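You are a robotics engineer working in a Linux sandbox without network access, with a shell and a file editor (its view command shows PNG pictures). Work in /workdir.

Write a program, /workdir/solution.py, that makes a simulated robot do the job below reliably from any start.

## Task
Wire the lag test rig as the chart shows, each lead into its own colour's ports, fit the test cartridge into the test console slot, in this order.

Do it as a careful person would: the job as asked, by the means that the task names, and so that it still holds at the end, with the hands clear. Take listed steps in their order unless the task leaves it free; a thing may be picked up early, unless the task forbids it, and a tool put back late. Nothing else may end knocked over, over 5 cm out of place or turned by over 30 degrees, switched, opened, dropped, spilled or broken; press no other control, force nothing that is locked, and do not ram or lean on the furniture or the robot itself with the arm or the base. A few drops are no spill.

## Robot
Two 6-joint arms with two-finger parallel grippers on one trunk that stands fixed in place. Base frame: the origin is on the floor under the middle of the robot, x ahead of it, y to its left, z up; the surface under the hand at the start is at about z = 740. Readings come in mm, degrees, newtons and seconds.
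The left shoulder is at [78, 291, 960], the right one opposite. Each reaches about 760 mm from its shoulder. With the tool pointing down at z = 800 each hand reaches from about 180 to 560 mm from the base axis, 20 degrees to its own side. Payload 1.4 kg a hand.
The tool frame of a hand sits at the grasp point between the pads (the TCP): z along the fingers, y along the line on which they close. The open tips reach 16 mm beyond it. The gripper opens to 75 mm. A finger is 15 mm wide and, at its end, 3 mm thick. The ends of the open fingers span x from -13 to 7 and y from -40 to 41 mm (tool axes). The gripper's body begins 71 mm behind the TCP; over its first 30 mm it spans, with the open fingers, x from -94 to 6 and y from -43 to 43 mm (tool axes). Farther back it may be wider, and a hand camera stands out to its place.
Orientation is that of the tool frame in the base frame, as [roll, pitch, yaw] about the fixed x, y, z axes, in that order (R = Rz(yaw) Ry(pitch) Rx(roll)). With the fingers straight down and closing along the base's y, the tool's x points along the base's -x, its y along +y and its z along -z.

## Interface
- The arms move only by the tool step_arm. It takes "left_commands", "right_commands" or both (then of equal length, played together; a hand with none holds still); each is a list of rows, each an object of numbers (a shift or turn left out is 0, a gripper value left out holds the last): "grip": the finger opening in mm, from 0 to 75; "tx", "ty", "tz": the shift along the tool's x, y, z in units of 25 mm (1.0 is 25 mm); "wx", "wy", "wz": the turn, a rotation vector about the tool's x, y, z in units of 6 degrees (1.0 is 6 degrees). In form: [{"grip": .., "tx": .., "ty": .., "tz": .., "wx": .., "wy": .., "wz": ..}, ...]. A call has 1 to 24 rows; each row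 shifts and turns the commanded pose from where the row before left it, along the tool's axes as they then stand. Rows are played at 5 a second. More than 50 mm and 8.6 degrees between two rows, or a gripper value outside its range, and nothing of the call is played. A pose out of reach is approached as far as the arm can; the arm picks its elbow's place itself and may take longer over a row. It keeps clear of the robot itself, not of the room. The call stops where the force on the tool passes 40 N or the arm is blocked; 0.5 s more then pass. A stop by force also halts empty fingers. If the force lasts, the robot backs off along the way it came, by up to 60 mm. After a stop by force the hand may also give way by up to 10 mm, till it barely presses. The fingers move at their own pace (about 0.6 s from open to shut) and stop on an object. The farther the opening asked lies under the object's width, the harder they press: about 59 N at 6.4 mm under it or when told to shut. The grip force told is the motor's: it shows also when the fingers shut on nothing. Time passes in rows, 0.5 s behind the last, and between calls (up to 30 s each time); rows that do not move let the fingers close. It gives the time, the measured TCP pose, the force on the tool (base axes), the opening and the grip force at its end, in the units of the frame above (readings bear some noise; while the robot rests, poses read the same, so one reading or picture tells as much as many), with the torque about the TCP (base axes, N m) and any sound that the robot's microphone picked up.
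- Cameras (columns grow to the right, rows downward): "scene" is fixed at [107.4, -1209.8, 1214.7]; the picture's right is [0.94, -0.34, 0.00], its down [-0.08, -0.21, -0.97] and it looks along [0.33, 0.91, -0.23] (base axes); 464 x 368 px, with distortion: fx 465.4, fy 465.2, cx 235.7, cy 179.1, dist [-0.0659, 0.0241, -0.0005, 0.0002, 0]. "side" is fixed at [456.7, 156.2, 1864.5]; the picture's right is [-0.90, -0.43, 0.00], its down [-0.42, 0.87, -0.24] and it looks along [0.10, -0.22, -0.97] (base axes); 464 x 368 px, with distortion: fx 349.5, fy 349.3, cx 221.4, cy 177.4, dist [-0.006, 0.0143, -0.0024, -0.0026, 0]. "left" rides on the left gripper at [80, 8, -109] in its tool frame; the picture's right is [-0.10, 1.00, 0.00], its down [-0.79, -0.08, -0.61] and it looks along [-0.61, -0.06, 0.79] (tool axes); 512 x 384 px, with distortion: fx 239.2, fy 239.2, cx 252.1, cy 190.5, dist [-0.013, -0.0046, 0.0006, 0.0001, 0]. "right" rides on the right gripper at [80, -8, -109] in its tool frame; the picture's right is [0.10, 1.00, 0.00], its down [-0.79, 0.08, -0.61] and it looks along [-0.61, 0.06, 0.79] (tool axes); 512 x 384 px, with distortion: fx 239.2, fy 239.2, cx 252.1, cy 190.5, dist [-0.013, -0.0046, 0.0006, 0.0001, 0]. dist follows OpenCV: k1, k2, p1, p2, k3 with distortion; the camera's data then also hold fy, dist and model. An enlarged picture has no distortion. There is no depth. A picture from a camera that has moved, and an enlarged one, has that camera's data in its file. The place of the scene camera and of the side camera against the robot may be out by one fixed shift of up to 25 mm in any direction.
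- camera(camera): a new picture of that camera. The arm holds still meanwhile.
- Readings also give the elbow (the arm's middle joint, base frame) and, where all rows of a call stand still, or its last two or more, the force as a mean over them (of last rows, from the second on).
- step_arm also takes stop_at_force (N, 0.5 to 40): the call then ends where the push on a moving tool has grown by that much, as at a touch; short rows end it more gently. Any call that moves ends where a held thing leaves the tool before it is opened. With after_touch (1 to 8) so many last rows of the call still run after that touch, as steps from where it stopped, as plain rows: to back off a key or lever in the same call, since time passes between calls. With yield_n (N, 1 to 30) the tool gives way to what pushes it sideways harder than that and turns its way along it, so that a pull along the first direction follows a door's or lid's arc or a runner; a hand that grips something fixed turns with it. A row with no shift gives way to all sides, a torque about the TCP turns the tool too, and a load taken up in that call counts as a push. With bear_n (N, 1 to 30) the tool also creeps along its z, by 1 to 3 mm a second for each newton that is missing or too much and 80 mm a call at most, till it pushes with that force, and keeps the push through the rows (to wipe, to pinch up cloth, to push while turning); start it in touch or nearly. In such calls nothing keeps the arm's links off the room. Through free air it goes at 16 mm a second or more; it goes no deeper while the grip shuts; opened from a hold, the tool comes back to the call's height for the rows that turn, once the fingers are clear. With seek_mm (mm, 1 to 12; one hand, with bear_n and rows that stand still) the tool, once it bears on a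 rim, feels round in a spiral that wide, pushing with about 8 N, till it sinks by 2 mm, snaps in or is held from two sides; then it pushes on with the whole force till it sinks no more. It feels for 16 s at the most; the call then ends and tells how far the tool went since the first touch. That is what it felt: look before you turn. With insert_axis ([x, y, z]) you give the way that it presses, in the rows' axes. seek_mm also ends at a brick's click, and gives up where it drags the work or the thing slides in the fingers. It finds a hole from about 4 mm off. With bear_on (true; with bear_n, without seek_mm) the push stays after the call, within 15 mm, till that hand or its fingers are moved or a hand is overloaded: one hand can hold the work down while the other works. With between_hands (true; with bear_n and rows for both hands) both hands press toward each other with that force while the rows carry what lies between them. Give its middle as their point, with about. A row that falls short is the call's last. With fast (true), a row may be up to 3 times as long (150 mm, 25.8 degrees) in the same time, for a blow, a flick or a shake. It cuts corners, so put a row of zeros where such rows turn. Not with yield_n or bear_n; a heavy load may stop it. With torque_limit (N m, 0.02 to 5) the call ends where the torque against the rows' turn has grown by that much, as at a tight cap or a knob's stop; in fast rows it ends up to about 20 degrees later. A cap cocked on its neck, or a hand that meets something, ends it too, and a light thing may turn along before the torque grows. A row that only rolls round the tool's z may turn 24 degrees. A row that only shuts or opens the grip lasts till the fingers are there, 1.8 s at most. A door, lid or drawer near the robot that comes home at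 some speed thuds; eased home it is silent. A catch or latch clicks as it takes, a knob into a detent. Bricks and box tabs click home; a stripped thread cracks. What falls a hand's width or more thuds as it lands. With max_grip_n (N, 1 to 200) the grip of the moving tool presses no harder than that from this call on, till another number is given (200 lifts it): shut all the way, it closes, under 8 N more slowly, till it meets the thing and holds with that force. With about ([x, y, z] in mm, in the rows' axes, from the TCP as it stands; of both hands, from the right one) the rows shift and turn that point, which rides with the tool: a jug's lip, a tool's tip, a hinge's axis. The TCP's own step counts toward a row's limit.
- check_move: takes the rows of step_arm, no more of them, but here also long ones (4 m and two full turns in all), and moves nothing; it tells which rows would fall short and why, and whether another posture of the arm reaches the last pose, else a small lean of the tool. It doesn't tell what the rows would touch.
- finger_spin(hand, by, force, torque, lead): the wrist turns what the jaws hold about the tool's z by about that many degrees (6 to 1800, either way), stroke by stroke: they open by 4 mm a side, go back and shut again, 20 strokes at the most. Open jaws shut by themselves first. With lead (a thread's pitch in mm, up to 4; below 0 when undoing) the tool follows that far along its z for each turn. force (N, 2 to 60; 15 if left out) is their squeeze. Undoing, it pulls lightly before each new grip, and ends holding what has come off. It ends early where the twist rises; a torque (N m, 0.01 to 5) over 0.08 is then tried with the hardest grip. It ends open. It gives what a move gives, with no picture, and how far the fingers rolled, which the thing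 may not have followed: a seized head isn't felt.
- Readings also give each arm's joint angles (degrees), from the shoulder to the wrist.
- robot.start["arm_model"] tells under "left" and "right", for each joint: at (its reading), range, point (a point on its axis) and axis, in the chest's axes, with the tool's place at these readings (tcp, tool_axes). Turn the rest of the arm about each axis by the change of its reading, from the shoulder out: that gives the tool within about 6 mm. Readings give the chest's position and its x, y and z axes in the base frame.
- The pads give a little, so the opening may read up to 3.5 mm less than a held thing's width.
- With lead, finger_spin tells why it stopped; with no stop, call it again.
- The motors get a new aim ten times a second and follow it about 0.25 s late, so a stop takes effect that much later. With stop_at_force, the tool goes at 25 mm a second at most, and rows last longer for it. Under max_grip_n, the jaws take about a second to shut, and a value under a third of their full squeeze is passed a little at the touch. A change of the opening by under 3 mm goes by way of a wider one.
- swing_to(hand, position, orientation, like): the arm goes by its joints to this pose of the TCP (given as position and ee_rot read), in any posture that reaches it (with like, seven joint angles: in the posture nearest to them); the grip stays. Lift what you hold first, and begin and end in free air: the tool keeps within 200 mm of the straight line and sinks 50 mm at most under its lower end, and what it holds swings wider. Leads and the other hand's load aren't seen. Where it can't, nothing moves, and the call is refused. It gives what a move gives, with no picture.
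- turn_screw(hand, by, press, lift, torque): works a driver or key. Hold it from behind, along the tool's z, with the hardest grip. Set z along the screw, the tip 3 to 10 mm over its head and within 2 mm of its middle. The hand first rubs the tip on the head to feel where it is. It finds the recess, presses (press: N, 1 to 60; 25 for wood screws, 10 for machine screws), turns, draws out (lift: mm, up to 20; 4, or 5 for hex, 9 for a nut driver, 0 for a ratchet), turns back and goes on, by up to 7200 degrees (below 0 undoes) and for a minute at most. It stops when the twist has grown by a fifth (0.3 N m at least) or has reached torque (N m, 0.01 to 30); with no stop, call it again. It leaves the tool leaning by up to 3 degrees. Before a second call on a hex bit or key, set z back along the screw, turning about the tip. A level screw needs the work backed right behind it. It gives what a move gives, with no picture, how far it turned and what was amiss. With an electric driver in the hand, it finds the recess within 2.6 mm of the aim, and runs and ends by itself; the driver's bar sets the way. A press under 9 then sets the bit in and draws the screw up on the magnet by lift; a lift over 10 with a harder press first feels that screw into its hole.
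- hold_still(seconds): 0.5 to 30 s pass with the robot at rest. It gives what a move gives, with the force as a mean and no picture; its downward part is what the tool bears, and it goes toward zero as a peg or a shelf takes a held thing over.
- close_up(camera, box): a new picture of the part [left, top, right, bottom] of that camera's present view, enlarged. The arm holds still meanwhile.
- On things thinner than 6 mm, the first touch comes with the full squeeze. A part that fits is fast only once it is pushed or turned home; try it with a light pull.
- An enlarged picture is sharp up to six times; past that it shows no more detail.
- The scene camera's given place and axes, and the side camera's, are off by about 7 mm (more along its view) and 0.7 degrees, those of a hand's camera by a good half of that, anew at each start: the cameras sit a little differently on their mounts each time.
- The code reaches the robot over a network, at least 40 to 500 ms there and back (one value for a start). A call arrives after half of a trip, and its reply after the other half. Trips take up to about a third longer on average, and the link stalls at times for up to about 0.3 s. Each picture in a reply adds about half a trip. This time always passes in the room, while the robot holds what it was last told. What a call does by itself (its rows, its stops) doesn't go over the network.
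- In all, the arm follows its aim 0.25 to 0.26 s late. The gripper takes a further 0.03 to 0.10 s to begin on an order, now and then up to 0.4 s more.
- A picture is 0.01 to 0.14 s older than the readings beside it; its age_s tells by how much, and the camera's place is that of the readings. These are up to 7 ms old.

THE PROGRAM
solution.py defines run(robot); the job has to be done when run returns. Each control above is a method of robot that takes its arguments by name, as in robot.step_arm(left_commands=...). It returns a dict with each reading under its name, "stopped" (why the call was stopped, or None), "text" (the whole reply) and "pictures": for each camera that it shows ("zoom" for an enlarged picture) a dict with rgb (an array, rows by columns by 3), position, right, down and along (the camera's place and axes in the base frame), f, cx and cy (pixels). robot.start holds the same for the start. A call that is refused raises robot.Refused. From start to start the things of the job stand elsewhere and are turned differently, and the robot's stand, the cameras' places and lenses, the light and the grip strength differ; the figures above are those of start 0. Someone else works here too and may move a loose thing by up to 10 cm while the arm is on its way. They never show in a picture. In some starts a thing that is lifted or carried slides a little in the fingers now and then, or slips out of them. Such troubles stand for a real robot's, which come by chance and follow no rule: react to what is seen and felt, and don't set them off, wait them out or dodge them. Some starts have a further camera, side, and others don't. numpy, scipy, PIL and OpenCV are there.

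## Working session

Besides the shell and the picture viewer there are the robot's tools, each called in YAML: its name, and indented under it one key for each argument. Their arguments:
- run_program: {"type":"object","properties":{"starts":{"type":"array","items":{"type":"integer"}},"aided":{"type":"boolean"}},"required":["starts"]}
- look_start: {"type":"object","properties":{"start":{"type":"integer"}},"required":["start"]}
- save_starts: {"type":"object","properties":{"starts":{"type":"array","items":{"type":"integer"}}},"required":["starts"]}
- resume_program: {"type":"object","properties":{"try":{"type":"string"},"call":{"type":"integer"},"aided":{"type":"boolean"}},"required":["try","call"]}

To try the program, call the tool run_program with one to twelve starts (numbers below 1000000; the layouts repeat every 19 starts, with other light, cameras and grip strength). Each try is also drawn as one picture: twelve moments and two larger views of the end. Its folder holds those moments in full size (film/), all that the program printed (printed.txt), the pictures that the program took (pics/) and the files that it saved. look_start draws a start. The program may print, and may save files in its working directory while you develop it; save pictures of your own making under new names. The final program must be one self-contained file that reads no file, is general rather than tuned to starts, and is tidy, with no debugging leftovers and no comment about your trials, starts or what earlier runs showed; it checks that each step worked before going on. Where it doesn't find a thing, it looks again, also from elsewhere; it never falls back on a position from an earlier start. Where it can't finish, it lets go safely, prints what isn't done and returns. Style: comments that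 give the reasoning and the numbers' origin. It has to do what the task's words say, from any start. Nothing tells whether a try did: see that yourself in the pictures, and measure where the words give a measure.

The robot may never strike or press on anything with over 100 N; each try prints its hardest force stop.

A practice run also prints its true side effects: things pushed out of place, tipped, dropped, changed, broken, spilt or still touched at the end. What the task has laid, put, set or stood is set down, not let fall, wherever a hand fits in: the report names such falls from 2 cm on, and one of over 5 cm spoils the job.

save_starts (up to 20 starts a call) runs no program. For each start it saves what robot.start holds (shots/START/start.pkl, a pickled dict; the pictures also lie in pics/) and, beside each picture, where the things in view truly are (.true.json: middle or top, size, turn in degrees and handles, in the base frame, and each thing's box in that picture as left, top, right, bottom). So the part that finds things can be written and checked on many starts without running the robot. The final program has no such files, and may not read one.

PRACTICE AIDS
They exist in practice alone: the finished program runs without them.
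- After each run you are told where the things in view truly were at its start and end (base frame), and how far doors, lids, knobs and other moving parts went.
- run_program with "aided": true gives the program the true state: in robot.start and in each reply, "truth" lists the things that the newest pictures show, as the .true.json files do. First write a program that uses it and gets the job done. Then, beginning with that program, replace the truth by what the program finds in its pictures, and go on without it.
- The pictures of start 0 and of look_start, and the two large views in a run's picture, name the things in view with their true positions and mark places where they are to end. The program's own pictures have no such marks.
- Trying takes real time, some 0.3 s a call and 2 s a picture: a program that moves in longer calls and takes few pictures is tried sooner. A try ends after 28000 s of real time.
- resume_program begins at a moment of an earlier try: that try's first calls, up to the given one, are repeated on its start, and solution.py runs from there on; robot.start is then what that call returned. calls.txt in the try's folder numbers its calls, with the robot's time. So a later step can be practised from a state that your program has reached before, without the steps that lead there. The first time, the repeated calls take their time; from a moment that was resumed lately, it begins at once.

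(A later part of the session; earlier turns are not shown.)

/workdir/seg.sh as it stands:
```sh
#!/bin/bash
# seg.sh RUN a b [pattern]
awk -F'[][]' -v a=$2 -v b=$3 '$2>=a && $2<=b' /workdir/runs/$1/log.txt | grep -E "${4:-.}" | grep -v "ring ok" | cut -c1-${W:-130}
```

View /workdir/runs/025_start54/film.png

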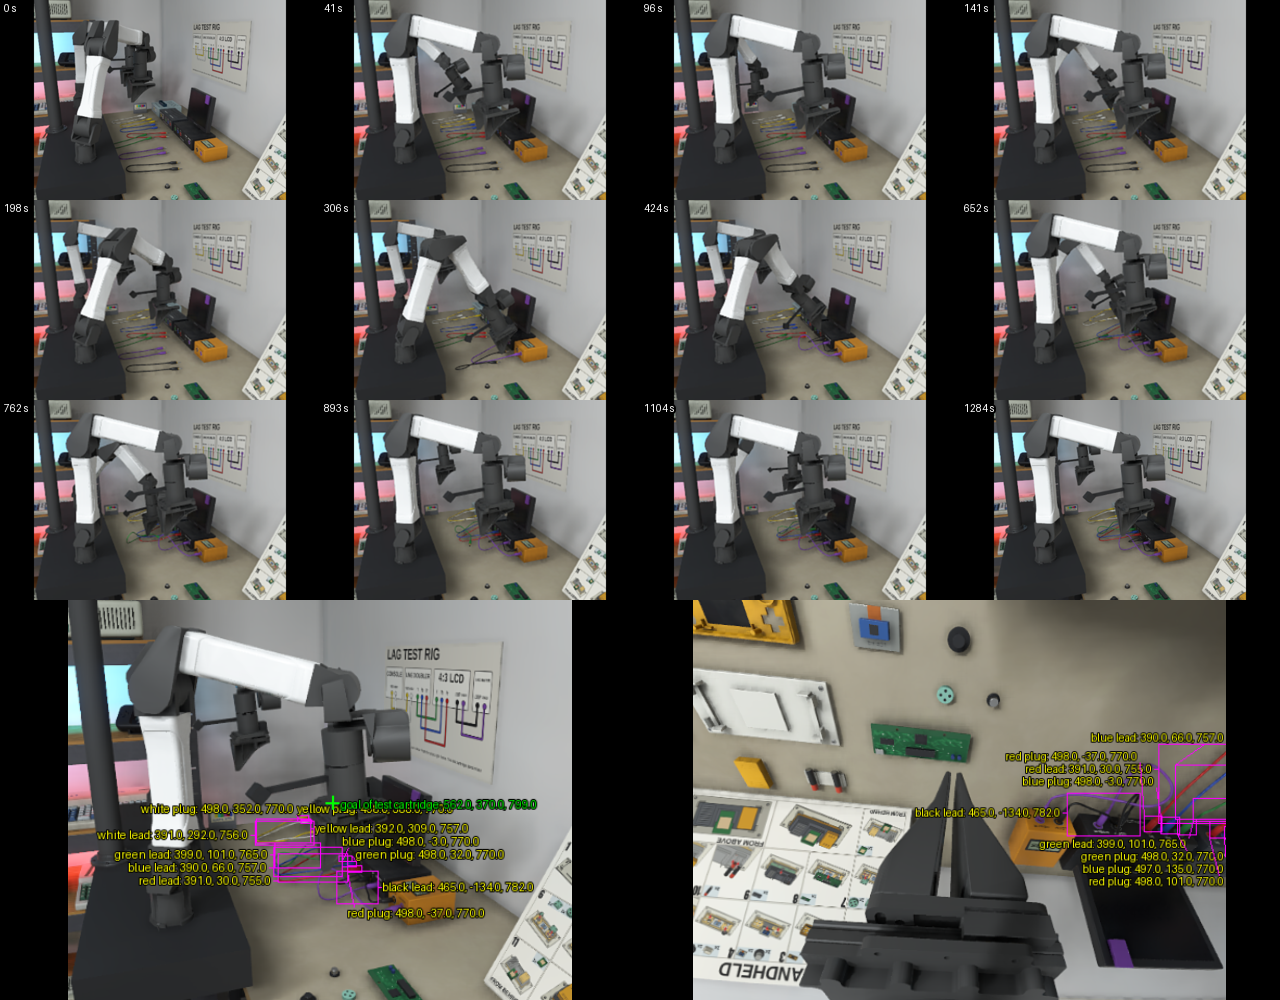

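```bash
cd /workdir && cat src/p_wire.py src/z_run.py
```

```text
# --------------------------------------------------------------------------------------- wiring
WIGGLE, NOD = np.array([0, 0, 0, 0, 2.5, 0]), np.array([0, 0.8, 0, 0, 0, 0])     # about friction's size
LIGHT_TOUCH = np.array([0, 0, 0, -2.2, 0, 0])   # the wrist's pitch alone then presses with 1 N
MOST_LEAD = 138.0           # a command 150 mm from the hand stops the arm as blocked
HOME = 11.5                 # a pin is 14 mm deep when home, and 9.5 at most before the port's catch


class Wiring:
    def __init__(self, place):
        self.place, self.rig = place, place.rig
        self.loose = {colour: [] for colour in COLOURS}     # where the loose plugs were last seen
        self.covers = collections.Counter()                 # (upper, lower): a loose lead on another
        self.lost = collections.Counter()                   # how often a lead was looked for in vain
        self.made_way = set()                               # ports before which room has been made
        self.missed_at = np.zeros(3)                        # where a plug last failed to show from close by
        self.tried = collections.defaultdict(list)          # by port: the grasps at its plug so far

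    # ---- finding
    def open_ports(self, colour):
        return [index for index in ports_of(colour) if index not in self.place.plugged]

    def take_stock(self, arm):
        """Note the plugs in that arm's half of the bench, and the leads that lie on or by them."""
        for y in (110, -90):
            point = self.rig.world([-125, self.place.middle(arm) + arm.sign * y, 0])
            self.place.face(arm, point, 320)
            scene = Scene(self.place, point, [self.place.zoom(arm, point, 2)])
            for colour in COLOURS:
                for plug in scene.loose_plugs(colour)[:2]:
                    if len(self.loose[colour]) < 2 and all(norm(plug[:2] - known[:2]) > 12 for known in self.loose[colour]):
                        self.loose[colour].append(plug)
                        near = plug[:3] + patch(range(0, 42, 2), range(-14, 15)) @ rot(plug[3] * Z).T
                        for other in set(COLOURS) - {colour}:
                            self.covers[other, colour] += 10 * (scene.shows(other, near[None]) > 0.3).mean()

    def pairs(self, colour):
        """The lead's loose plugs, each with its port: the left one goes left, so as not to twist it."""
        plugs, ports = self.loose[colour], self.open_ports(colour)
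        if len(plugs) == 2:
            left = rot(90 * Z) @ (level(plugs[0][3]) + level(plugs[1][3]) + 0.5 * X)
            return list(zip(sorted(plugs, key=lambda plug: -plug[:3] @ left), ports))
        return [(plug, min(ports, key=lambda index: norm(self.rig.port(index) - plug[:3]))) for plug in plugs if ports]

    def order(self):
        """The order of leads in which the wired ones are least in the way of the rest."""
        def hinders(first, later):
            # A wired lead is a U, 185 mm deep, whose bend stays near where it lay.
            ends = np.array([-PORTS[index][1] for index in ports_of(first)])
            bends = [self.rig.local(plug[:3] - 160 * level(plug[3]))[1] for plug in self.loose[first]]
            bend = np.clip(np.mean(bends + [ends.mean()]), ends[1] - 20, ends[0] + 20)
            xs, cost = np.linspace(-185, 0, 60), self.covers[later, first]
            for end, (plug, index) in itertools.product(ends, self.pairs(later)):
                ys = end + (bend - end) * ramp(xs, -40, -185) ** 1.6
                at, tail = (self.rig.local(plug[:3] - back * level(plug[3])) for back in (0, 90))
                cost += (1 + ramp(at[0], -110, -50)) / (1 + (np.hypot(xs - at[0], ys - at[1]).min() / 20) ** 3)
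                # Worst is a plug that has to be carried over a cable that its own passes under.
                sides = np.array([point[1] - np.interp(point[0], xs, ys) for point in (at, tail)])
                sides *= np.sign(-PORTS[index][1] - end)
                cost += 3 * ramp(sides[0], 10, -10) * ramp(sides[1], -20, 10) * ramp(at[0], -190, -160)
            return cost

        cost = {pair: hinders(*pair) for pair in itertools.permutations(COLOURS, 2)}
        return min(itertools.permutations(COLOURS),
                   key=lambda order: sum(map(cost.get, itertools.combinations(order, 2))))

    def locate(self, colour):
        """Look for the lead's loose plugs: where they were, at its ports, then ever farther off."""
        before_ports = self.rig.world([-100, -np.mean([PORTS[i][1] for i in ports_of(colour)]), PLUG_RADIUS])
        known, count = self.loose[colour], len(self.open_ports(colour))
        points = [np.r_[np.mean(known, 0)[:2], before_ports[2]]] if known else []
        for point in points + [before_ports + [x, y, 0] for x, y in [(20, 0), (-110, 0), (-30, -150), (-30, 150)]]:
            for _ in range(2):
                point = self.rig.world(np.clip(self.rig.local(point), [-240, -720, 0], [-60, 10, PLUG_RADIUS]))
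                scene = self.place.look_around(point)
                plugs = scene.loose_plugs(colour, 1.4 if self.lost[colour] else 1.7)[:count]
                if not plugs or norm(np.mean(plugs, 0)[:2] - point[:2]) < 70:
                    break
                point = np.mean(plugs, 0)[:3]
            if plugs:
                # A plug that is hidden just now is taken to lie where it did.
                known = sorted(known, key=lambda old: -norm(old[:3] - plugs[0][:3]))
                self.loose[colour] = (plugs + known * (len(known) == 2))[:count]
                near = [plug for other in COLOURS for plug in self.loose[other]
                        if scene.shows(other, plug[None, None, :3]) > 0.3]
                return [LeadEnd(self.place, scene, colour, plug, near) for plug in plugs]
        self.lost[colour] += 1
        raise Failed(f"no loose {colour} plug is to be seen")

    def choose(self, colour):
        """Which plug goes next, into which port, and by which grasp."""
        ends, choices = self.locate(colour), []
        pairs = self.pairs(colour)
        for end, (k, (plug, index)) in itertools.product(ends, enumerate(pairs)):
            grasp = end.best_grasp(index, self.tried[index]) if plug is end.plug else None
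            if grasp:
                # The other plug stays put only if this one goes away from it; else it is pushed to the fronts.
                apart = (1 - 2 * k) * (self.rig.port(index) - pairs[k - 1][0][:3])[1]
                choices.append((grasp.cost + 1.5 * ramp(apart, 150, -20), end, index, grasp))
        if not choices:
            raise Failed(f"neither hand gets at the {colour} plug")
        return min(choices, key=lambda choice: choice[0])[1:]

    # ---- picking up and laying down
    def lower(self, grasp, target):
        """Line the fingers up over the target, then go straight down, slowly at the last."""
        arm, point = grasp.arm, grasp.point
        weights = np.diag([0.5, 1, 0.15]) @ rot((90 - heading(grasp.axes[:, 1])) * Z)
        arm.settle(point, np.r_[target[:2], arm.where(point)[2]], grasp.axes, 1.0, weights, 4)
        drop = (arm.where(point) - target)[2]
        arm.shift(*(min(left - drop, 0) * Z for left in (6, 4, 2, 0)), step=6, rest=3)
        if (arm.where(point) - target)[2] > 3:  # the soft wrist gives way to a mere brush with a cable
            log("short", weights @ (arm.where(point) - target) / [0.5, 1, 0.15])  # DEV
            arm.shift(target - arm.where(point), step=2, rest=3)
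        log("down", weights @ (arm.where(point) - target) / [0.5, 1, 0.15])  # DEV

    def strayed(self, end, grasp, aside):
        """From right over it: how far the lead lies to the side of its line, moved by aside."""
        picture = self.place.zoom(grasp.arm, grasp.target, 2.5)
        own = colour_maps(self.rig.balanced(picture), picture.scale(grasp.target))[end.colour] * picture.clear(0.5)
        offsets = np.arange(-14, 14.1, 0.5)[:, None] * level(heading(grasp.axes[:, 1]))
        points = end.line[grasp.back - 6:grasp.back + 12] + aside + offsets[:, None]
        profile = ndimage.gaussian_filter1d(picture.sample(picture.project(points), own).mean(1), grasp.width / 2)
        best = (profile - norm(offsets) / 80).argmax()
        log("strayed", offsets[best] @ grasp.axes[:, 1], profile[best])  # DEV
        return offsets[best] * (profile[best] > 0.25)

    def pick(self, end, index, grasp):
        arm, point, axes, plug = grasp.arm, grasp.point, grasp.axes, end.plug
        self.tried[index].append(grasp)
        log("PLUG", end.colour, arm.side, self.rig.local(plug[:3]), plug[3:], "cost", grasp.cost, grasp.direct, grasp.back, grasp.opening, None if grasp.entry is None else (grasp.entry - grasp.target) @ axes[:, 1])  # DEV
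        height = max(grasp.target[2] + 20, end.top(grasp.target[None], 45) + 15)
        self.place.travel(arm, putting(point, np.r_[grasp.target[:2], height], axes), grip=grasp.opening)
        # A last look from close by: is it still there, and how far to the side?
        picture = self.place.zoom(arm, plug[:3], 4)
        fit = Fit([(picture, picture.clear(1))], lying, plug_outline, plug, [3, 3, 2, 5, 4], 4)
        shift = (fit.values[:3] - plug[:3]) @ rot(plug[3] * Z)
        log("hover", shift, fit.values[3] - plug[3], fit.share(), len(fit.parts))  # DEV
        # If the look round has twice found it here, other leads merely hide it from this side.
        if len(fit.parts) > 60 and (fit.share() < 0.45 or norm(shift) > 9) and norm(plug[:3] - self.missed_at) > 6:
            self.missed_at = plug[:3]
            raise Failed(f"the {end.colour} plug no longer shows where it lay")
        aside = (fit.values[:3] - plug[:3]) * (fit.share() > 0.55 and norm(shift) < 9)
        # Too low a grasp does no harm; from too high a one the round body slips out.
        aside[2] = max(aside[2] - 1.5, self.rig.bench + PLUG_RADIUS - grasp.target[2])
        if grasp.entry is not None:
            arm.move(putting(point, np.r_[grasp.entry[:2], height] + aside, axes), grip=1, step=8)
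            self.lower(grasp, grasp.entry + aside)
            arm.move(putting(point, np.r_[grasp.target[:2], grasp.entry[2]] + aside, axes), step=5, rest=1)
            arm.grip(grasp.opening)
        if grasp.entry is not None or grasp.width < 8:      # parting the cables may have moved this one
            aside = aside + self.strayed(end, grasp, aside)
        self.lower(grasp, grasp.target + aside - 0.5 * Z)
        if grasp.width < 8 and grasp.target[2] < self.rig.bench + 9:    # a thin cable is taken off the bench itself
            arm.ease_to(arm.pressing(FINGERTIP, -3 * Z, 2, 1), rest=2)
            log("pressed", arm.where(point) - grasp.target - aside)  # DEV
            arm.ease_to(arm.at_rest)
            self.place.zoom(arm, grasp.target, 4)  # DEV
        arm.grip(0)
        log("closed", arm.gap)  # DEV
        # The pads give: the opening reads 10 on a plug, 2 on a cable, and 13 on a plug and another's pin.
        if not 0.4 < arm.gap < grasp.width + 0.5:
            raise Failed(f"the fingers have shut beside the {end.colour} lead, or on more than it")

    def lift(self, end, grasp, goal):
        """Draw the plug out from under other leads, and raise it over all that lies on its way."""
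        way_out = end.way_out(grasp)
        top = end.top(np.linspace(grasp.target, goal, 12), 45)
        rise = np.clip(top + 22, self.rig.bench + 36, self.rig.bench + 80) - grasp.target[2]
        log("lift", way_out, rise)  # DEV
        grasp.arm.shift(4 * Z, way_out + 5 * Z, way_out + max(rise, 8) * Z, step=12)

    def carry(self, arm, p, r):
        """Take the held plug over to that pose, by stages; if the lead holds the hand back, return."""
        start, axes = arm.pose()
        way, turn = np.r_[p[:2], max(p[2], start[2])] - start, rotvec(r @ axes.T)
        for share in np.linspace(0, 1, int(norm(way) / 45) + 2)[1:]:
            arm.move((start + share * way, rot(share * turn) @ axes), step=16, rest=1, insist=False)
            if norm((arm.q_command - arm.q)[3:5]) > 6:      # 5 N; a free lead bends the wrist by 1 to 4 degrees
                arm.move((start, axes), step=16, insist=False)
                raise Failed("the lead has caught on something")

    def lay_anew(self, end, index, grasp):
        """Put the lifted plug on a free spot, from where it can be taken directly."""
        spot, (p, r) = end.free_spot(index, grasp)
        log("lay anew", self.rig.local(spot[:3]), spot[3])  # DEV
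        self.carry(grasp.arm, p, r)
        grasp.arm.move((p + 13 * Z, r), step=14, rest=1)
        grasp.arm.move((p + Z, r), step=3)
        end.plug[:4] = spot
        self.place.let_go(grasp.arm)

    def make_way(self, colour):
        """Lay back the other leads' plugs that lie right before this lead's ports."""
        for index, other in itertools.product(self.open_ports(colour), COLOURS):
            def in_the_way(plug):
                return norm((plug[:2] - self.rig.port(index)[:2]) / [85, 26]) < 1

            if other != colour and (index, other) not in self.made_way and any(map(in_the_way, self.loose[other])):
                self.made_way.add((index, other))
                log("MAKE WAY", index, other)  # DEV
                for end in [end for end in self.locate(other) if in_the_way(end.plug)][:1]:
                    goal = next(port for plug, port in self.pairs(other) if plug is end.plug)
                    grasp = end.best_grasp(goal)
                    if grasp:
                        self.pick(end, goal, grasp)
                        self.lift(end, grasp, grasp.target - 60 * X)
                        self.lay_anew(end, goal, grasp)
                        self.tried[goal].clear()

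    # ---- the plug in the fingers
    def pin_picture(self, arm, hold):
        tip, axes = in_hand(hold)
        picture = self.place.zoom(arm, arm.where(tip - 8 * axes[:, 0]), 5)
        picture.gap = 2 * PLUG_RADIUS           # the pads give, so the opening reads too small
        return picture

    def measure_hold(self, picture, hold, reach=3.0):
        """How the plug lies in the fingers; if it isn't as expected, it may have slid or turned."""
        view = [(picture, picture.clear(0.4))]
        fit = Fit(view, held, plug_outline, hold, [4, 0.7, 3, 2, 8], reach)
        if fit.share() < 0.72:
            fit = max([fit] + [Fit(view, held, plug_outline, [hold[0] + x, 0, z, 0, rise], [4, 0.7, 3, 2, 8], 3)
                               for x in (-6, 0, 6) for z in (-3, 2) for rise in (-12, 0, 12)], key=Fit.share)
        log("hold", fit.values, fit.share(), fit.share(PIN))  # DEV
        return fit.values if fit.share() > 0.55 else None

    def snagged(self, picture, colour, hold):
        """Whether another lead shows on the held plug's body; it would be dragged and kinked."""
        tip, axes = held(picture, hold)
        body, nose = (picture.cover([tip + np.vstack([5.6 * CIRCLE - back * X for back in (18, rear)]) @ axes.T], 0)
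                      * picture.clear(0.5) > 0 for rear in (38, 20))
        rgb = cv2.GaussianBlur(self.rig.balanced(picture), (0, 0), 3)
        shares = [(hue_strength(rgb, hue)[body] > 0.4).mean() for other, hue in HUES.items() if other != colour]
        if colour in HUES:                      # black and white have no hue, but nor has the gloss on its nose
            shares.append((hue_strength(rgb, HUES[colour])[body & ~nose] < 0.12).mean() - 0.05)
        log("snag", max(shares))  # DEV
        return max(shares) > 0.15

    # ---- plugging in
    def depth(self, arm, index, tip):
        return (arm.where(tip) - self.rig.port(index)) @ self.rig.axes[:, 0]

    def aim(self, arm, index, hold):
        """From one picture: the hold, the tip's place from the hole's middle, and, supposing that
        the pin's round end rests on the front, how far off the hole it does."""
        picture, inward = self.pin_picture(arm, hold), self.rig.axes[:, 0]
        seen = self.measure_hold(picture, hold, 1.5)
        if seen is None:
            raise Failed("the plug does not show between the fingers")
        # Against the port's rings the pin's end is uncertain, so only a real slide is taken over.
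        hold = seen if norm(in_hand(seen)[0] - in_hand(hold)[0]) > 1.2 else hold
        tip, axes = held(picture, hold)
        hole = self.rig.fit_ring(picture, index, picture.clear(0.3, plug_pieces(tip, axes)), 3.5)
        log("  noring" if hole is None else "  ring ok", lvl=2)  # DEV
        hole = self.rig.port(index) if hole is None else hole
        ray = tip - 1.6 * axes[:, 0] - picture.eye
        resting = picture.eye + ray * ((hole - picture.eye) @ inward - 1.6) / (ray @ inward)
        return hold, tip - hole, resting + 1.6 * inward - hole

    def touch(self, arm, index, hold):
        """Line the pin up and swing it onto the hole by the wrist's pitch alone; returns the hold.

        With all other joints stuck in their friction, this swing is exact and meets the front softly.
        It raises the plug's nose by 3 degrees, so the plug starts that much nose down.
        """
        tip, inward = in_hand(hold)[0], self.rig.axes[:, 0]
        axes = rot(3 * self.rig.axes[:, 1]) @ self.place.home_pose(index, hold)[1]
        lever = -arm.jacobian(arm.q, tip)[:3, 3]
        swing = unit(lever)
        start = -0.1 * inward - 7 * swing + 0.3 * Z
        arm.move(putting(tip, self.rig.port(index) + start, axes), step=7, rest=3)
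        hold, offset, _ = self.aim(arm, index, hold)
        tip = in_hand(hold)[0]
        hole = arm.where(tip) - offset
        if arm.settle(tip, hole + start, arm.pose()[1], 0.8, np.eye(3) - 0.85 * np.outer(swing, swing), 6) > 12:
            raise Failed("something keeps the plug from its port")
        angle = ((hole - arm.where(tip)) @ swing + 1) / norm(lever)
        step = LIGHT_TOUCH - angle * np.eye(6)[3]
        arm.play([arm.at_rest + share * step for share in (0.5, 0.75, 1)], rest=1)
        return hold

    def push_home(self, arm, index, tip):
        """Press harder and harder, shaking the joints out of their friction, till the port snaps."""
        arm.heard = ""
        for force in (8, 11, 13, 15, 17, 19, 21, 23):
            command = arm.pressing(tip, force * self.rig.axes[:, 0], 3, 1)
            excess = max(1, norm(arm.forward(command)[0] - arm.forward(arm.q)[0]) / MOST_LEAD)
            command = arm.q + (command - arm.q) / excess
            arm.ease_to(command, [command + NOD, command - np.roll(NOD, 1), command])
            log("push", force, (arm.where(tip) - self.rig.port(index)) @ self.rig.axes, arm.heard)  # DEV
            if "snap" in arm.heard or self.depth(arm, index, tip) < 2.5 or excess > 1.15:
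                break
        depth = PIN_LENGTH if "snap" in arm.heard else min(self.depth(arm, index, tip), HOME - 1)
        if depth > 5:
            self.place.plugged[index] = depth
            arm.ease_to(arm.at_rest)
            self.place.let_go(arm)

    def plug_in(self, arm, index, hold):
        self.carry(arm, *self.place.home_pose(index, hold, -18))
        for _ in range(5):
            hold = self.touch(arm, index, hold)
            for _ in range(3):
                # The hole's chamfer takes the pin from 2 mm off; a sideways wiggle widens that.
                tip = in_hand(hold)[0]
                command = arm.pressing(tip, 4.5 * self.rig.axes[:, 0])
                arm.ease_to(command, [command + side * WIGGLE + nod * NOD for side in (1, -1) for nod in (0, 1)]
                            + [command])
                log("feel", (arm.where(tip) - self.rig.port(index)) @ self.rig.axes)  # DEV
                if self.depth(arm, index, tip) > 1:
                    self.push_home(arm, index, tip)
                if index in self.place.plugged:
                    return
                arm.ease_to(arm.at_rest + LIGHT_TOUCH)
                hold, offset, miss = self.aim(arm, index, hold)
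                log("MISS", offset @ self.rig.axes, miss @ self.rig.axes)  # DEV
                if norm(miss) > 3:              # outside the raised rim, over which it won't slide
                    break
                # Slide the pin along the front, by elbow and wrist, till it drops into the hole.
                step = np.zeros(6)
                step[2:5] = np.linalg.lstsq(arm.jacobian(arm.q, in_hand(hold)[0])[:3, 2:5], -miss, rcond=0.05)[0]
                step *= abs(step) > [9, 9, 0.2, 0, 0.1, 9]
                command = arm.at_rest + LIGHT_TOUCH + np.sign(step) * [0, 0, 1.1, 0, 1.4, 0]
                arm.play([command + step / 2, command + step], rest=1)
            arm.ease_to(arm.at_rest - LIGHT_TOUCH)
            arm.move(self.place.home_pose(index, hold, -20), step=10)
        raise Failed("the pin does not find its hole")

    def next_plug(self, colour):
        """Take one loose plug of that lead and plug it in, or lay it where that can be done."""
        end, index, grasp = self.choose(colour)
        log("PORT", index)  # DEV
        arm, hold = grasp.arm, np.array([grasp.back - HOLD_AT, 0, 0, 0, 0])
        self.pick(end, index, grasp)
        self.lift(end, grasp, self.rig.port(index) - 40 * X)
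        picture = self.pin_picture(arm, hold)
        hold = self.measure_hold(picture, hold) if grasp.direct else None
        if hold is not None and self.snagged(picture, colour, hold):
            raise Failed("another lead has come up with the plug")
        if hold is None or not self.place.serves(arm, index, hold) or self.place.room(*self.place.home_pose(index, hold), 12) < 0.5:
            return self.lay_anew(end, index, grasp)
        self.plug_in(arm, index, hold)
        self.loose[colour] = [other for other in self.loose[colour] if other is not end.plug]
        if self.place.plugged[index] < HOME:
            self.check([index])

    def check(self, indices):
        """See which of these ports hold their plug, and push home any plug that sticks halfway."""
        scene = self.place.look_around(np.mean([self.rig.port(index) for index in indices], 0) - 45 * X)
        for index in indices:
            depth = scene.depth_in(index)
            log("CHECK", index, depth)  # DEV
            # The pictures give the depth to a millimetre; in doubt it counts whether the port snapped.
            limit = HOME - 1 if self.place.plugged.pop(index, 0) > HOME else HOME + 1
            if depth is not None:
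                self.place.plugged[index] = PIN_LENGTH if depth > limit else min(depth, HOME - 1)
        for index in indices:
            depth = self.place.plugged.get(index, HOME)
            if depth < HOME:
                # With the hand lying flatter the soft wrist has a shorter lever, and presses harder.
                tip = self.rig.port(index) + depth * self.rig.axes[:, 0]
                end = LeadEnd(self.place, scene, PORTS[index][0], np.r_[tip - HOLD_AT * self.rig.axes[:, 0], self.rig.pose[3], 0])
                grasp = end.best_grasp(index, (), (31, 34), [(44, 0, 0), (36, 0, 0.1), (PITCH, 0, 0.2)])
                if grasp:
                    self.pick(end, index, grasp)
                    p, r = grasp.arm.pose()
                    self.push_home(grasp.arm, index, (tip - p) @ r)
                    if grasp.arm.squeezing:
                        raise Failed("the plug does not go farther in")

    def missing(self):
        return [index for index in range(len(PORTS)) if self.place.plugged.get(index, 0) < HOME]

    def wire(self, order):
        """One round: wire what is open, then look at all ports."""
        log("ORDER", order, [len(v) for v in self.loose.values()])  # DEV
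        self.lost.clear()
        for colour in order:
            for _ in range(7):
                if self.open_ports(colour) and self.lost[colour] < 2:
                    ckpt(self, colour)  # DEV
                    self.place.attempt(self.make_way, colour)
                    self.place.attempt(self.next_plug, colour)
        for group in (range(10, 14), range(7, 10), range(4, 7), range(4)):
            ckpt(self, None)  # DEV
            self.place.attempt(self.check, group)


def do_job(place, wiring, fitting):
    for arm in (place.right, place.left):
        if not place.attempt(place.survey, arm, tries=2):
            return
        place.attempt(wiring.take_stock, arm, tries=2)
    order = wiring.order()
    for _ in range(4):
        place.attempt(fitting.stand_aside, sum(wiring.loose.values(), []), tries=4)
        if place.has_cartridge(fitting.arm):
            break
        wiring.wire(order)
        if not wiring.missing():                # the cartridge comes only after the wiring
            place.attempt(fitting.fit, tries=6)
            break
    if place.has_cartridge(fitting.arm):
        place.attempt(fitting.set_down, place.cartridge)


def run(robot):
    place = Workplace(robot)
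    wiring, fitting = Wiring(place), Fitting(place)
    do_job(place, wiring, fitting)
    place.attempt(place.park, place.working, tries=2)
    undone = [f"the {PORTS[index][0]} plug in port {index + 1} from the left" for index in wiring.missing()]
    undone += ["the cartridge in its slot"] * (not fitting.home)
    print("Not done: " + "; ".join(undone) if undone else "All leads are wired and the cartridge is fitted.")
```

```bash
cd /workdir && grep -nE "ORDER|PORT|PLUG|FAILED|MISS|lay anew|CHECK|MAKE WAY|STOP|SOUND|aside" runs/025_start54/log.txt | cut -c1-170 | head -60; ls runs/025_start54/pics | awk -F_ '$1>=585 && $1<=600' | tr '\n' ' '
```

```text
198:[46] aside [-262.   62.    0.] [-50.    70.88]
199:[46] aside [-278. -150.    0.] [-50.    70.88 -99.  ]
207:[62] ORDER ('yellow', 'purple', 'black', 'red', 'blue', 'white', 'green') [2, 2, 2, 2, 2, 2, 2]
218:[68] PORT 0
219:[68] PLUG yellow left [ -65.72 -112.37    6.52] [6.45 0.23] cost 0.0 True 31 19.6 None
236:[86] SOUND heard snap
247:[95] PORT 2
248:[95] PLUG yellow left [ -56.14 -154.03    5.79] [-30.55  -0.02] cost 0.0 True 31 19.6 None
267:[112] SOUND heard snap
275:[122] PORT 13
276:[122] PLUG purple right [-130.34 -535.18    6.16] [-3.96 -0.01] cost 0.0 True 31 19.6 None
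296:[141] SOUND heard snap
303:[150] PORT 11
304:[150] PLUG purple right [-115.68 -486.38    7.69] [51.77 -1.03] cost 0.0 True 31 19.6 None
324:[168] SOUND heard snap
337:[177] PORT 12
338:[177] PLUG black right [-130.78 -670.67    6.93] [-14.08   0.35] cost 0.0 True 31 19.6 None
354:[194] SOUND heard snap
363:[203] PORT 10
364:[203] PLUG black right [ -86.23 -597.92    5.5 ] [-17.01  -1.91] cost 0.19 True 40 19.6 0.0
402:[243] CHECK 10 10.79
403:[243] PLUG black right [ -20.5 -487.    29.5] [0.05 0.  ] cost 0.0 True 31 19.6 None
429:[267] PORT 9
430:[267] PLUG red right [ -71.01 -373.97    5.71] [-20.17  -0.8 ] cost 0.0 True 31 19.6 None
453:[289] SOUND heard snap
465:[299] PORT 6
466:[299] PLUG red left [ -36.52 -331.36    5.75] [-16.05  -1.32] cost 0.07 True 37 19.6 None
490:[319] SOUND heard snap
502:[328] PORT 8
503:[328] PLUG blue left [ -74.8  -250.03    6.66] [-3.32 -0.51] cost 0.0 True 31 19.6 None
520:[347] SOUND heard snap
527:[356] PORT 5
528:[356] PLUG blue left [ -66.91 -209.01    6.04] [44.04 -0.47] cost 0.0 True 31 19.6 None
544:[372] SOUND heard snap
552:[381] PORT 3
553:[381] PLUG white left [-94.22 -78.16   6.53] [ 8.19 -0.01] cost 0.53 True 29 19.6 None
575:[401] SOUND heard snap
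584:[410] PORT 1
585:[410] PLUG white left [-77.12 -18.69   6.3 ] [26.7   0.71] cost 1.77 True 34 19.6 -6.0
614:[435] SOUND heard snap
624:[444] PORT 7
625:[444] PLUG green left [-143.61 -371.02    7.65] [11.4 -0.6] cost 1.71 False 100 21.0 0.0
644:[464] lay anew [ -80.   -343.02    5.8 ] 5.7
651:[477] PORT 4
652:[477] PLUG green left [-149.11 -329.29    8.37] [20.67  0.52] cost 1.91 False 100 21.0 None
663:[491] lay anew [-150.   -441.29    5.8 ] 10.34
673:[505] PORT 4
674:[505] PLUG green left [-147.89 -446.01    8.01] [-0.94 -1.43] cost 0.02 True 29 19.6 None
694:[528] SOUND heard snap
702:[538] PORT 7
703:[538] PLUG green left [-152.41 -418.61   10.66] [-112.07  -10.35] cost 0.11 True 40 19.6 None
732:[572] CHECK 7 8.23
733:[572] PLUG green left [ -22.77 -357.     29.5 ] [0.05 0.  ] cost 0.0 True 31 19.6 None
742:[581] SOUND heard snap
749:[591] CHECK 10 11.23
751:[591] CHECK 11 13.83
753:[591] CHECK 12 14.72
755:[591] CHECK 13 14.45
756:[591] PLUG black right [ -20.5 -487.    29.5] [0.05 0.  ] cost 0.0 True 31 19.6 None
758:[594] FAILED check the black plug no longer shows where it lay
587_zoom.json 587_zoom.png 589_zoom.json 589_zoom.png 591_zoom.json 591_zoom.png 596_zoom.json 596_zoom.png 600_zoom.json 600_zoom.png 
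```

```bash
cd /workdir && W=190 ./seg.sh 025_start54 203 262 | grep -v "nudge\|settle"; echo ...; W=190 ./seg.sh 025_start54 627 645 | grep -v "nudge\|settle"; ls runs/025_start54/pics | awk -F_ '$1>=203 && $1<=262' | grep png | tr '\n' ' '
```

```text
[203]   align [-0.46  0.15] 0.72 43.18
[203]   align [ 1.69 -0.68] 0.61 38.55
[203]   align [1.38 0.  ] 0.67 113.66
[203]   plug black [ -81.27 -600.29    6.04] [-29.25   4.77] 1.69 0.59
[203]   plug black [ -86.4  -597.88    5.53] [-16.96  -2.03] 2.19 0.86
[203]   plug black [ -86.23 -597.92    5.5 ] [-17.01  -1.91] 2.22 0.86
[203] PORT 10
[203] PLUG black right [ -86.23 -597.92    5.5 ] [-17.01  -1.91] cost 0.19 True 40 19.6 0.0
[206] hover [-1.4  -0.11  1.09] -0.4 0.84 154
[208] down [-0.93 -1.91 -0.35]
[211] strayed 3.5 0.81
[214] down [-0.89 -1.43  1.79]
[215] closed 9.8
[215] lift [0. 0. 0.] 46.2
[217] hold [15.11  0.47 -2.91  2.52  2.15] 0.76 0.53
[217] snag 0.0
[222] hold [14.33  0.38 -2.56  2.12  1.63] 0.85 0.88
[222]   ring 10 [0.35 0.01] 0.68
[222]   noring
[228] feel [ 3.87 -0.15  2.44]
[229] push 8 [10.79 -1.26  0.64] 
[230] push 11 [13.44 -1.71  0.65] 
[231] push 13 [13.98 -2.16  0.2 ] 
[232] push 15 [14.24 -2.31  0.55] 
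[233] push 17 [14.34 -2.39  0.59] 
[234] push 19 [14.39 -2.39  0.48] 
[243]   align [-0.57 -0.14] 0.68 103.8
[243]   align [0.14 0.57] 0.69 126.21
[243]   align [0.75 0.3 ] 0.73 129.32
[243]   port 10 [10.79  0.06  0.47] 0.97 0.55
[243] CHECK 10 10.79
[243] PLUG black right [ -20.5 -487.    29.5] [0.05 0.  ] cost 0.0 True 31 19.6 None
[246] hover [-0.89 -0.35  0.32] -0.09 0.86 110
[248] down [ 0.23 -0.5  -1.26]
[249] closed 10.1
[250] push 8 [10.94 -0.76  0.36] 
[251] push 11 [11.02 -1.43  0.27] 
[252] push 13 [11.5  -1.88  0.59] 
[253] push 15 [11.57 -2.12  0.58] 
[254] push 17 [11.8  -2.58  0.68] 
[255] push 19 [11.98 -3.05  0.61] 
[256] push 21 [12.14 -2.9   0.68] 
[257] push 23 [12.1  -2.84  0.83] 
[260] CKPT
...
[627]   align [-0.96 -0.96] 0.74 115.73
[627]   align [ 0.14 -0.43] 0.67 97.93
[627]   align [1.35 0.15] 0.74 153.11
[627]   port 10 [11.15 -0.54  0.17] 0.97 0.5
[627] CHECK 10 11.15
[627]   port 11 [11.44 -0.23 -0.07] 0.82 0.78
[627] CHECK 11 11.44
[627]   port 12 [14.56  1.11 -0.05] 0.92 0.44
[627] CHECK 12 14.56
[627]   port 13 [14.06 -0.2   0.15] 0.97 1.0
[627] CHECK 13 14.06
[627] PLUG black right [ -20.5 -487.    29.5] [0.05 0.  ] cost 0.0 True 31 19.6 None
[630] hover [ 0.21 -1.48  0.44] 0.71 0.61 114
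[631] down [0.36 0.52 1.87]
[632] closed 10.1
[633] push 8 [11.11 -0.6   0.54] 
[634] push 11 [11.28 -1.02  0.58] 
[635] push 13 [12.   -1.18  1.07] 
[636] push 15 [12.03 -1.25  0.94] 
[637] push 17 [12.28 -1.9   1.11] 
[638] push 19 [12.29 -2.14  1.21] 
[639] push 21 [12.27 -2.28  1.08] 
[640] push 23 [12.23 -2.12  1.24] 
[643] CKPT
205_zoom.png 207_zoom.png 210_zoom.png 213_zoom.png 217_zoom.png 223_zoom.png 234_zoom.png 236_zoom.png 238_zoom.png 241_zoom.png 247_zoom.png 253_zoom.png 258_zoom.png 
```

```bash
cd /workdir && cat dev/pk.py | head -40; python3 dev/pk.py 3 0.85 025_54:199-246
```

```text
"""pk.py cols scale RUN:n,n RUN:n ..."""
import sys,cv2,numpy as np,pickle
cols,sc=int(sys.argv[1]),float(sys.argv[2]);ims=[]
for a in sys.argv[3:]:
    d,ns=a.split(':');want=set()
    for x in ns.split(','):
        x=list(map(int,x.split('-')));want|=set(range(x[0],x[-1]+1))
    f=open(f'/workdir/runs/{d.replace("_","_start")}/log.pkl','rb')
    for n in range(max(want)+1):
        try:e=pickle.load(f)
        except EOFError:break
        if n in want:
            for p in e[2].get('pictures',{}).values():
                im=cv2.resize((255*(np.asarray(p['rgb'])[...,::-1]/255)**.75).astype(np.uint8),(int(512*sc),int(384*sc)),interpolation=cv2.INTER_AREA)
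                cv2.putText(im,f'{d[4:]}:{n}',(3,14),0,.5,(0,255,255));ims.append(im)
ims+=[ims[0]*0]*(-len(ims)%cols)
cv2.imwrite('/workdir/tmp/a.png',np.vstack([np.hstack(ims[i:i+cols]) for i in range(0,len(ims),cols)]))
```

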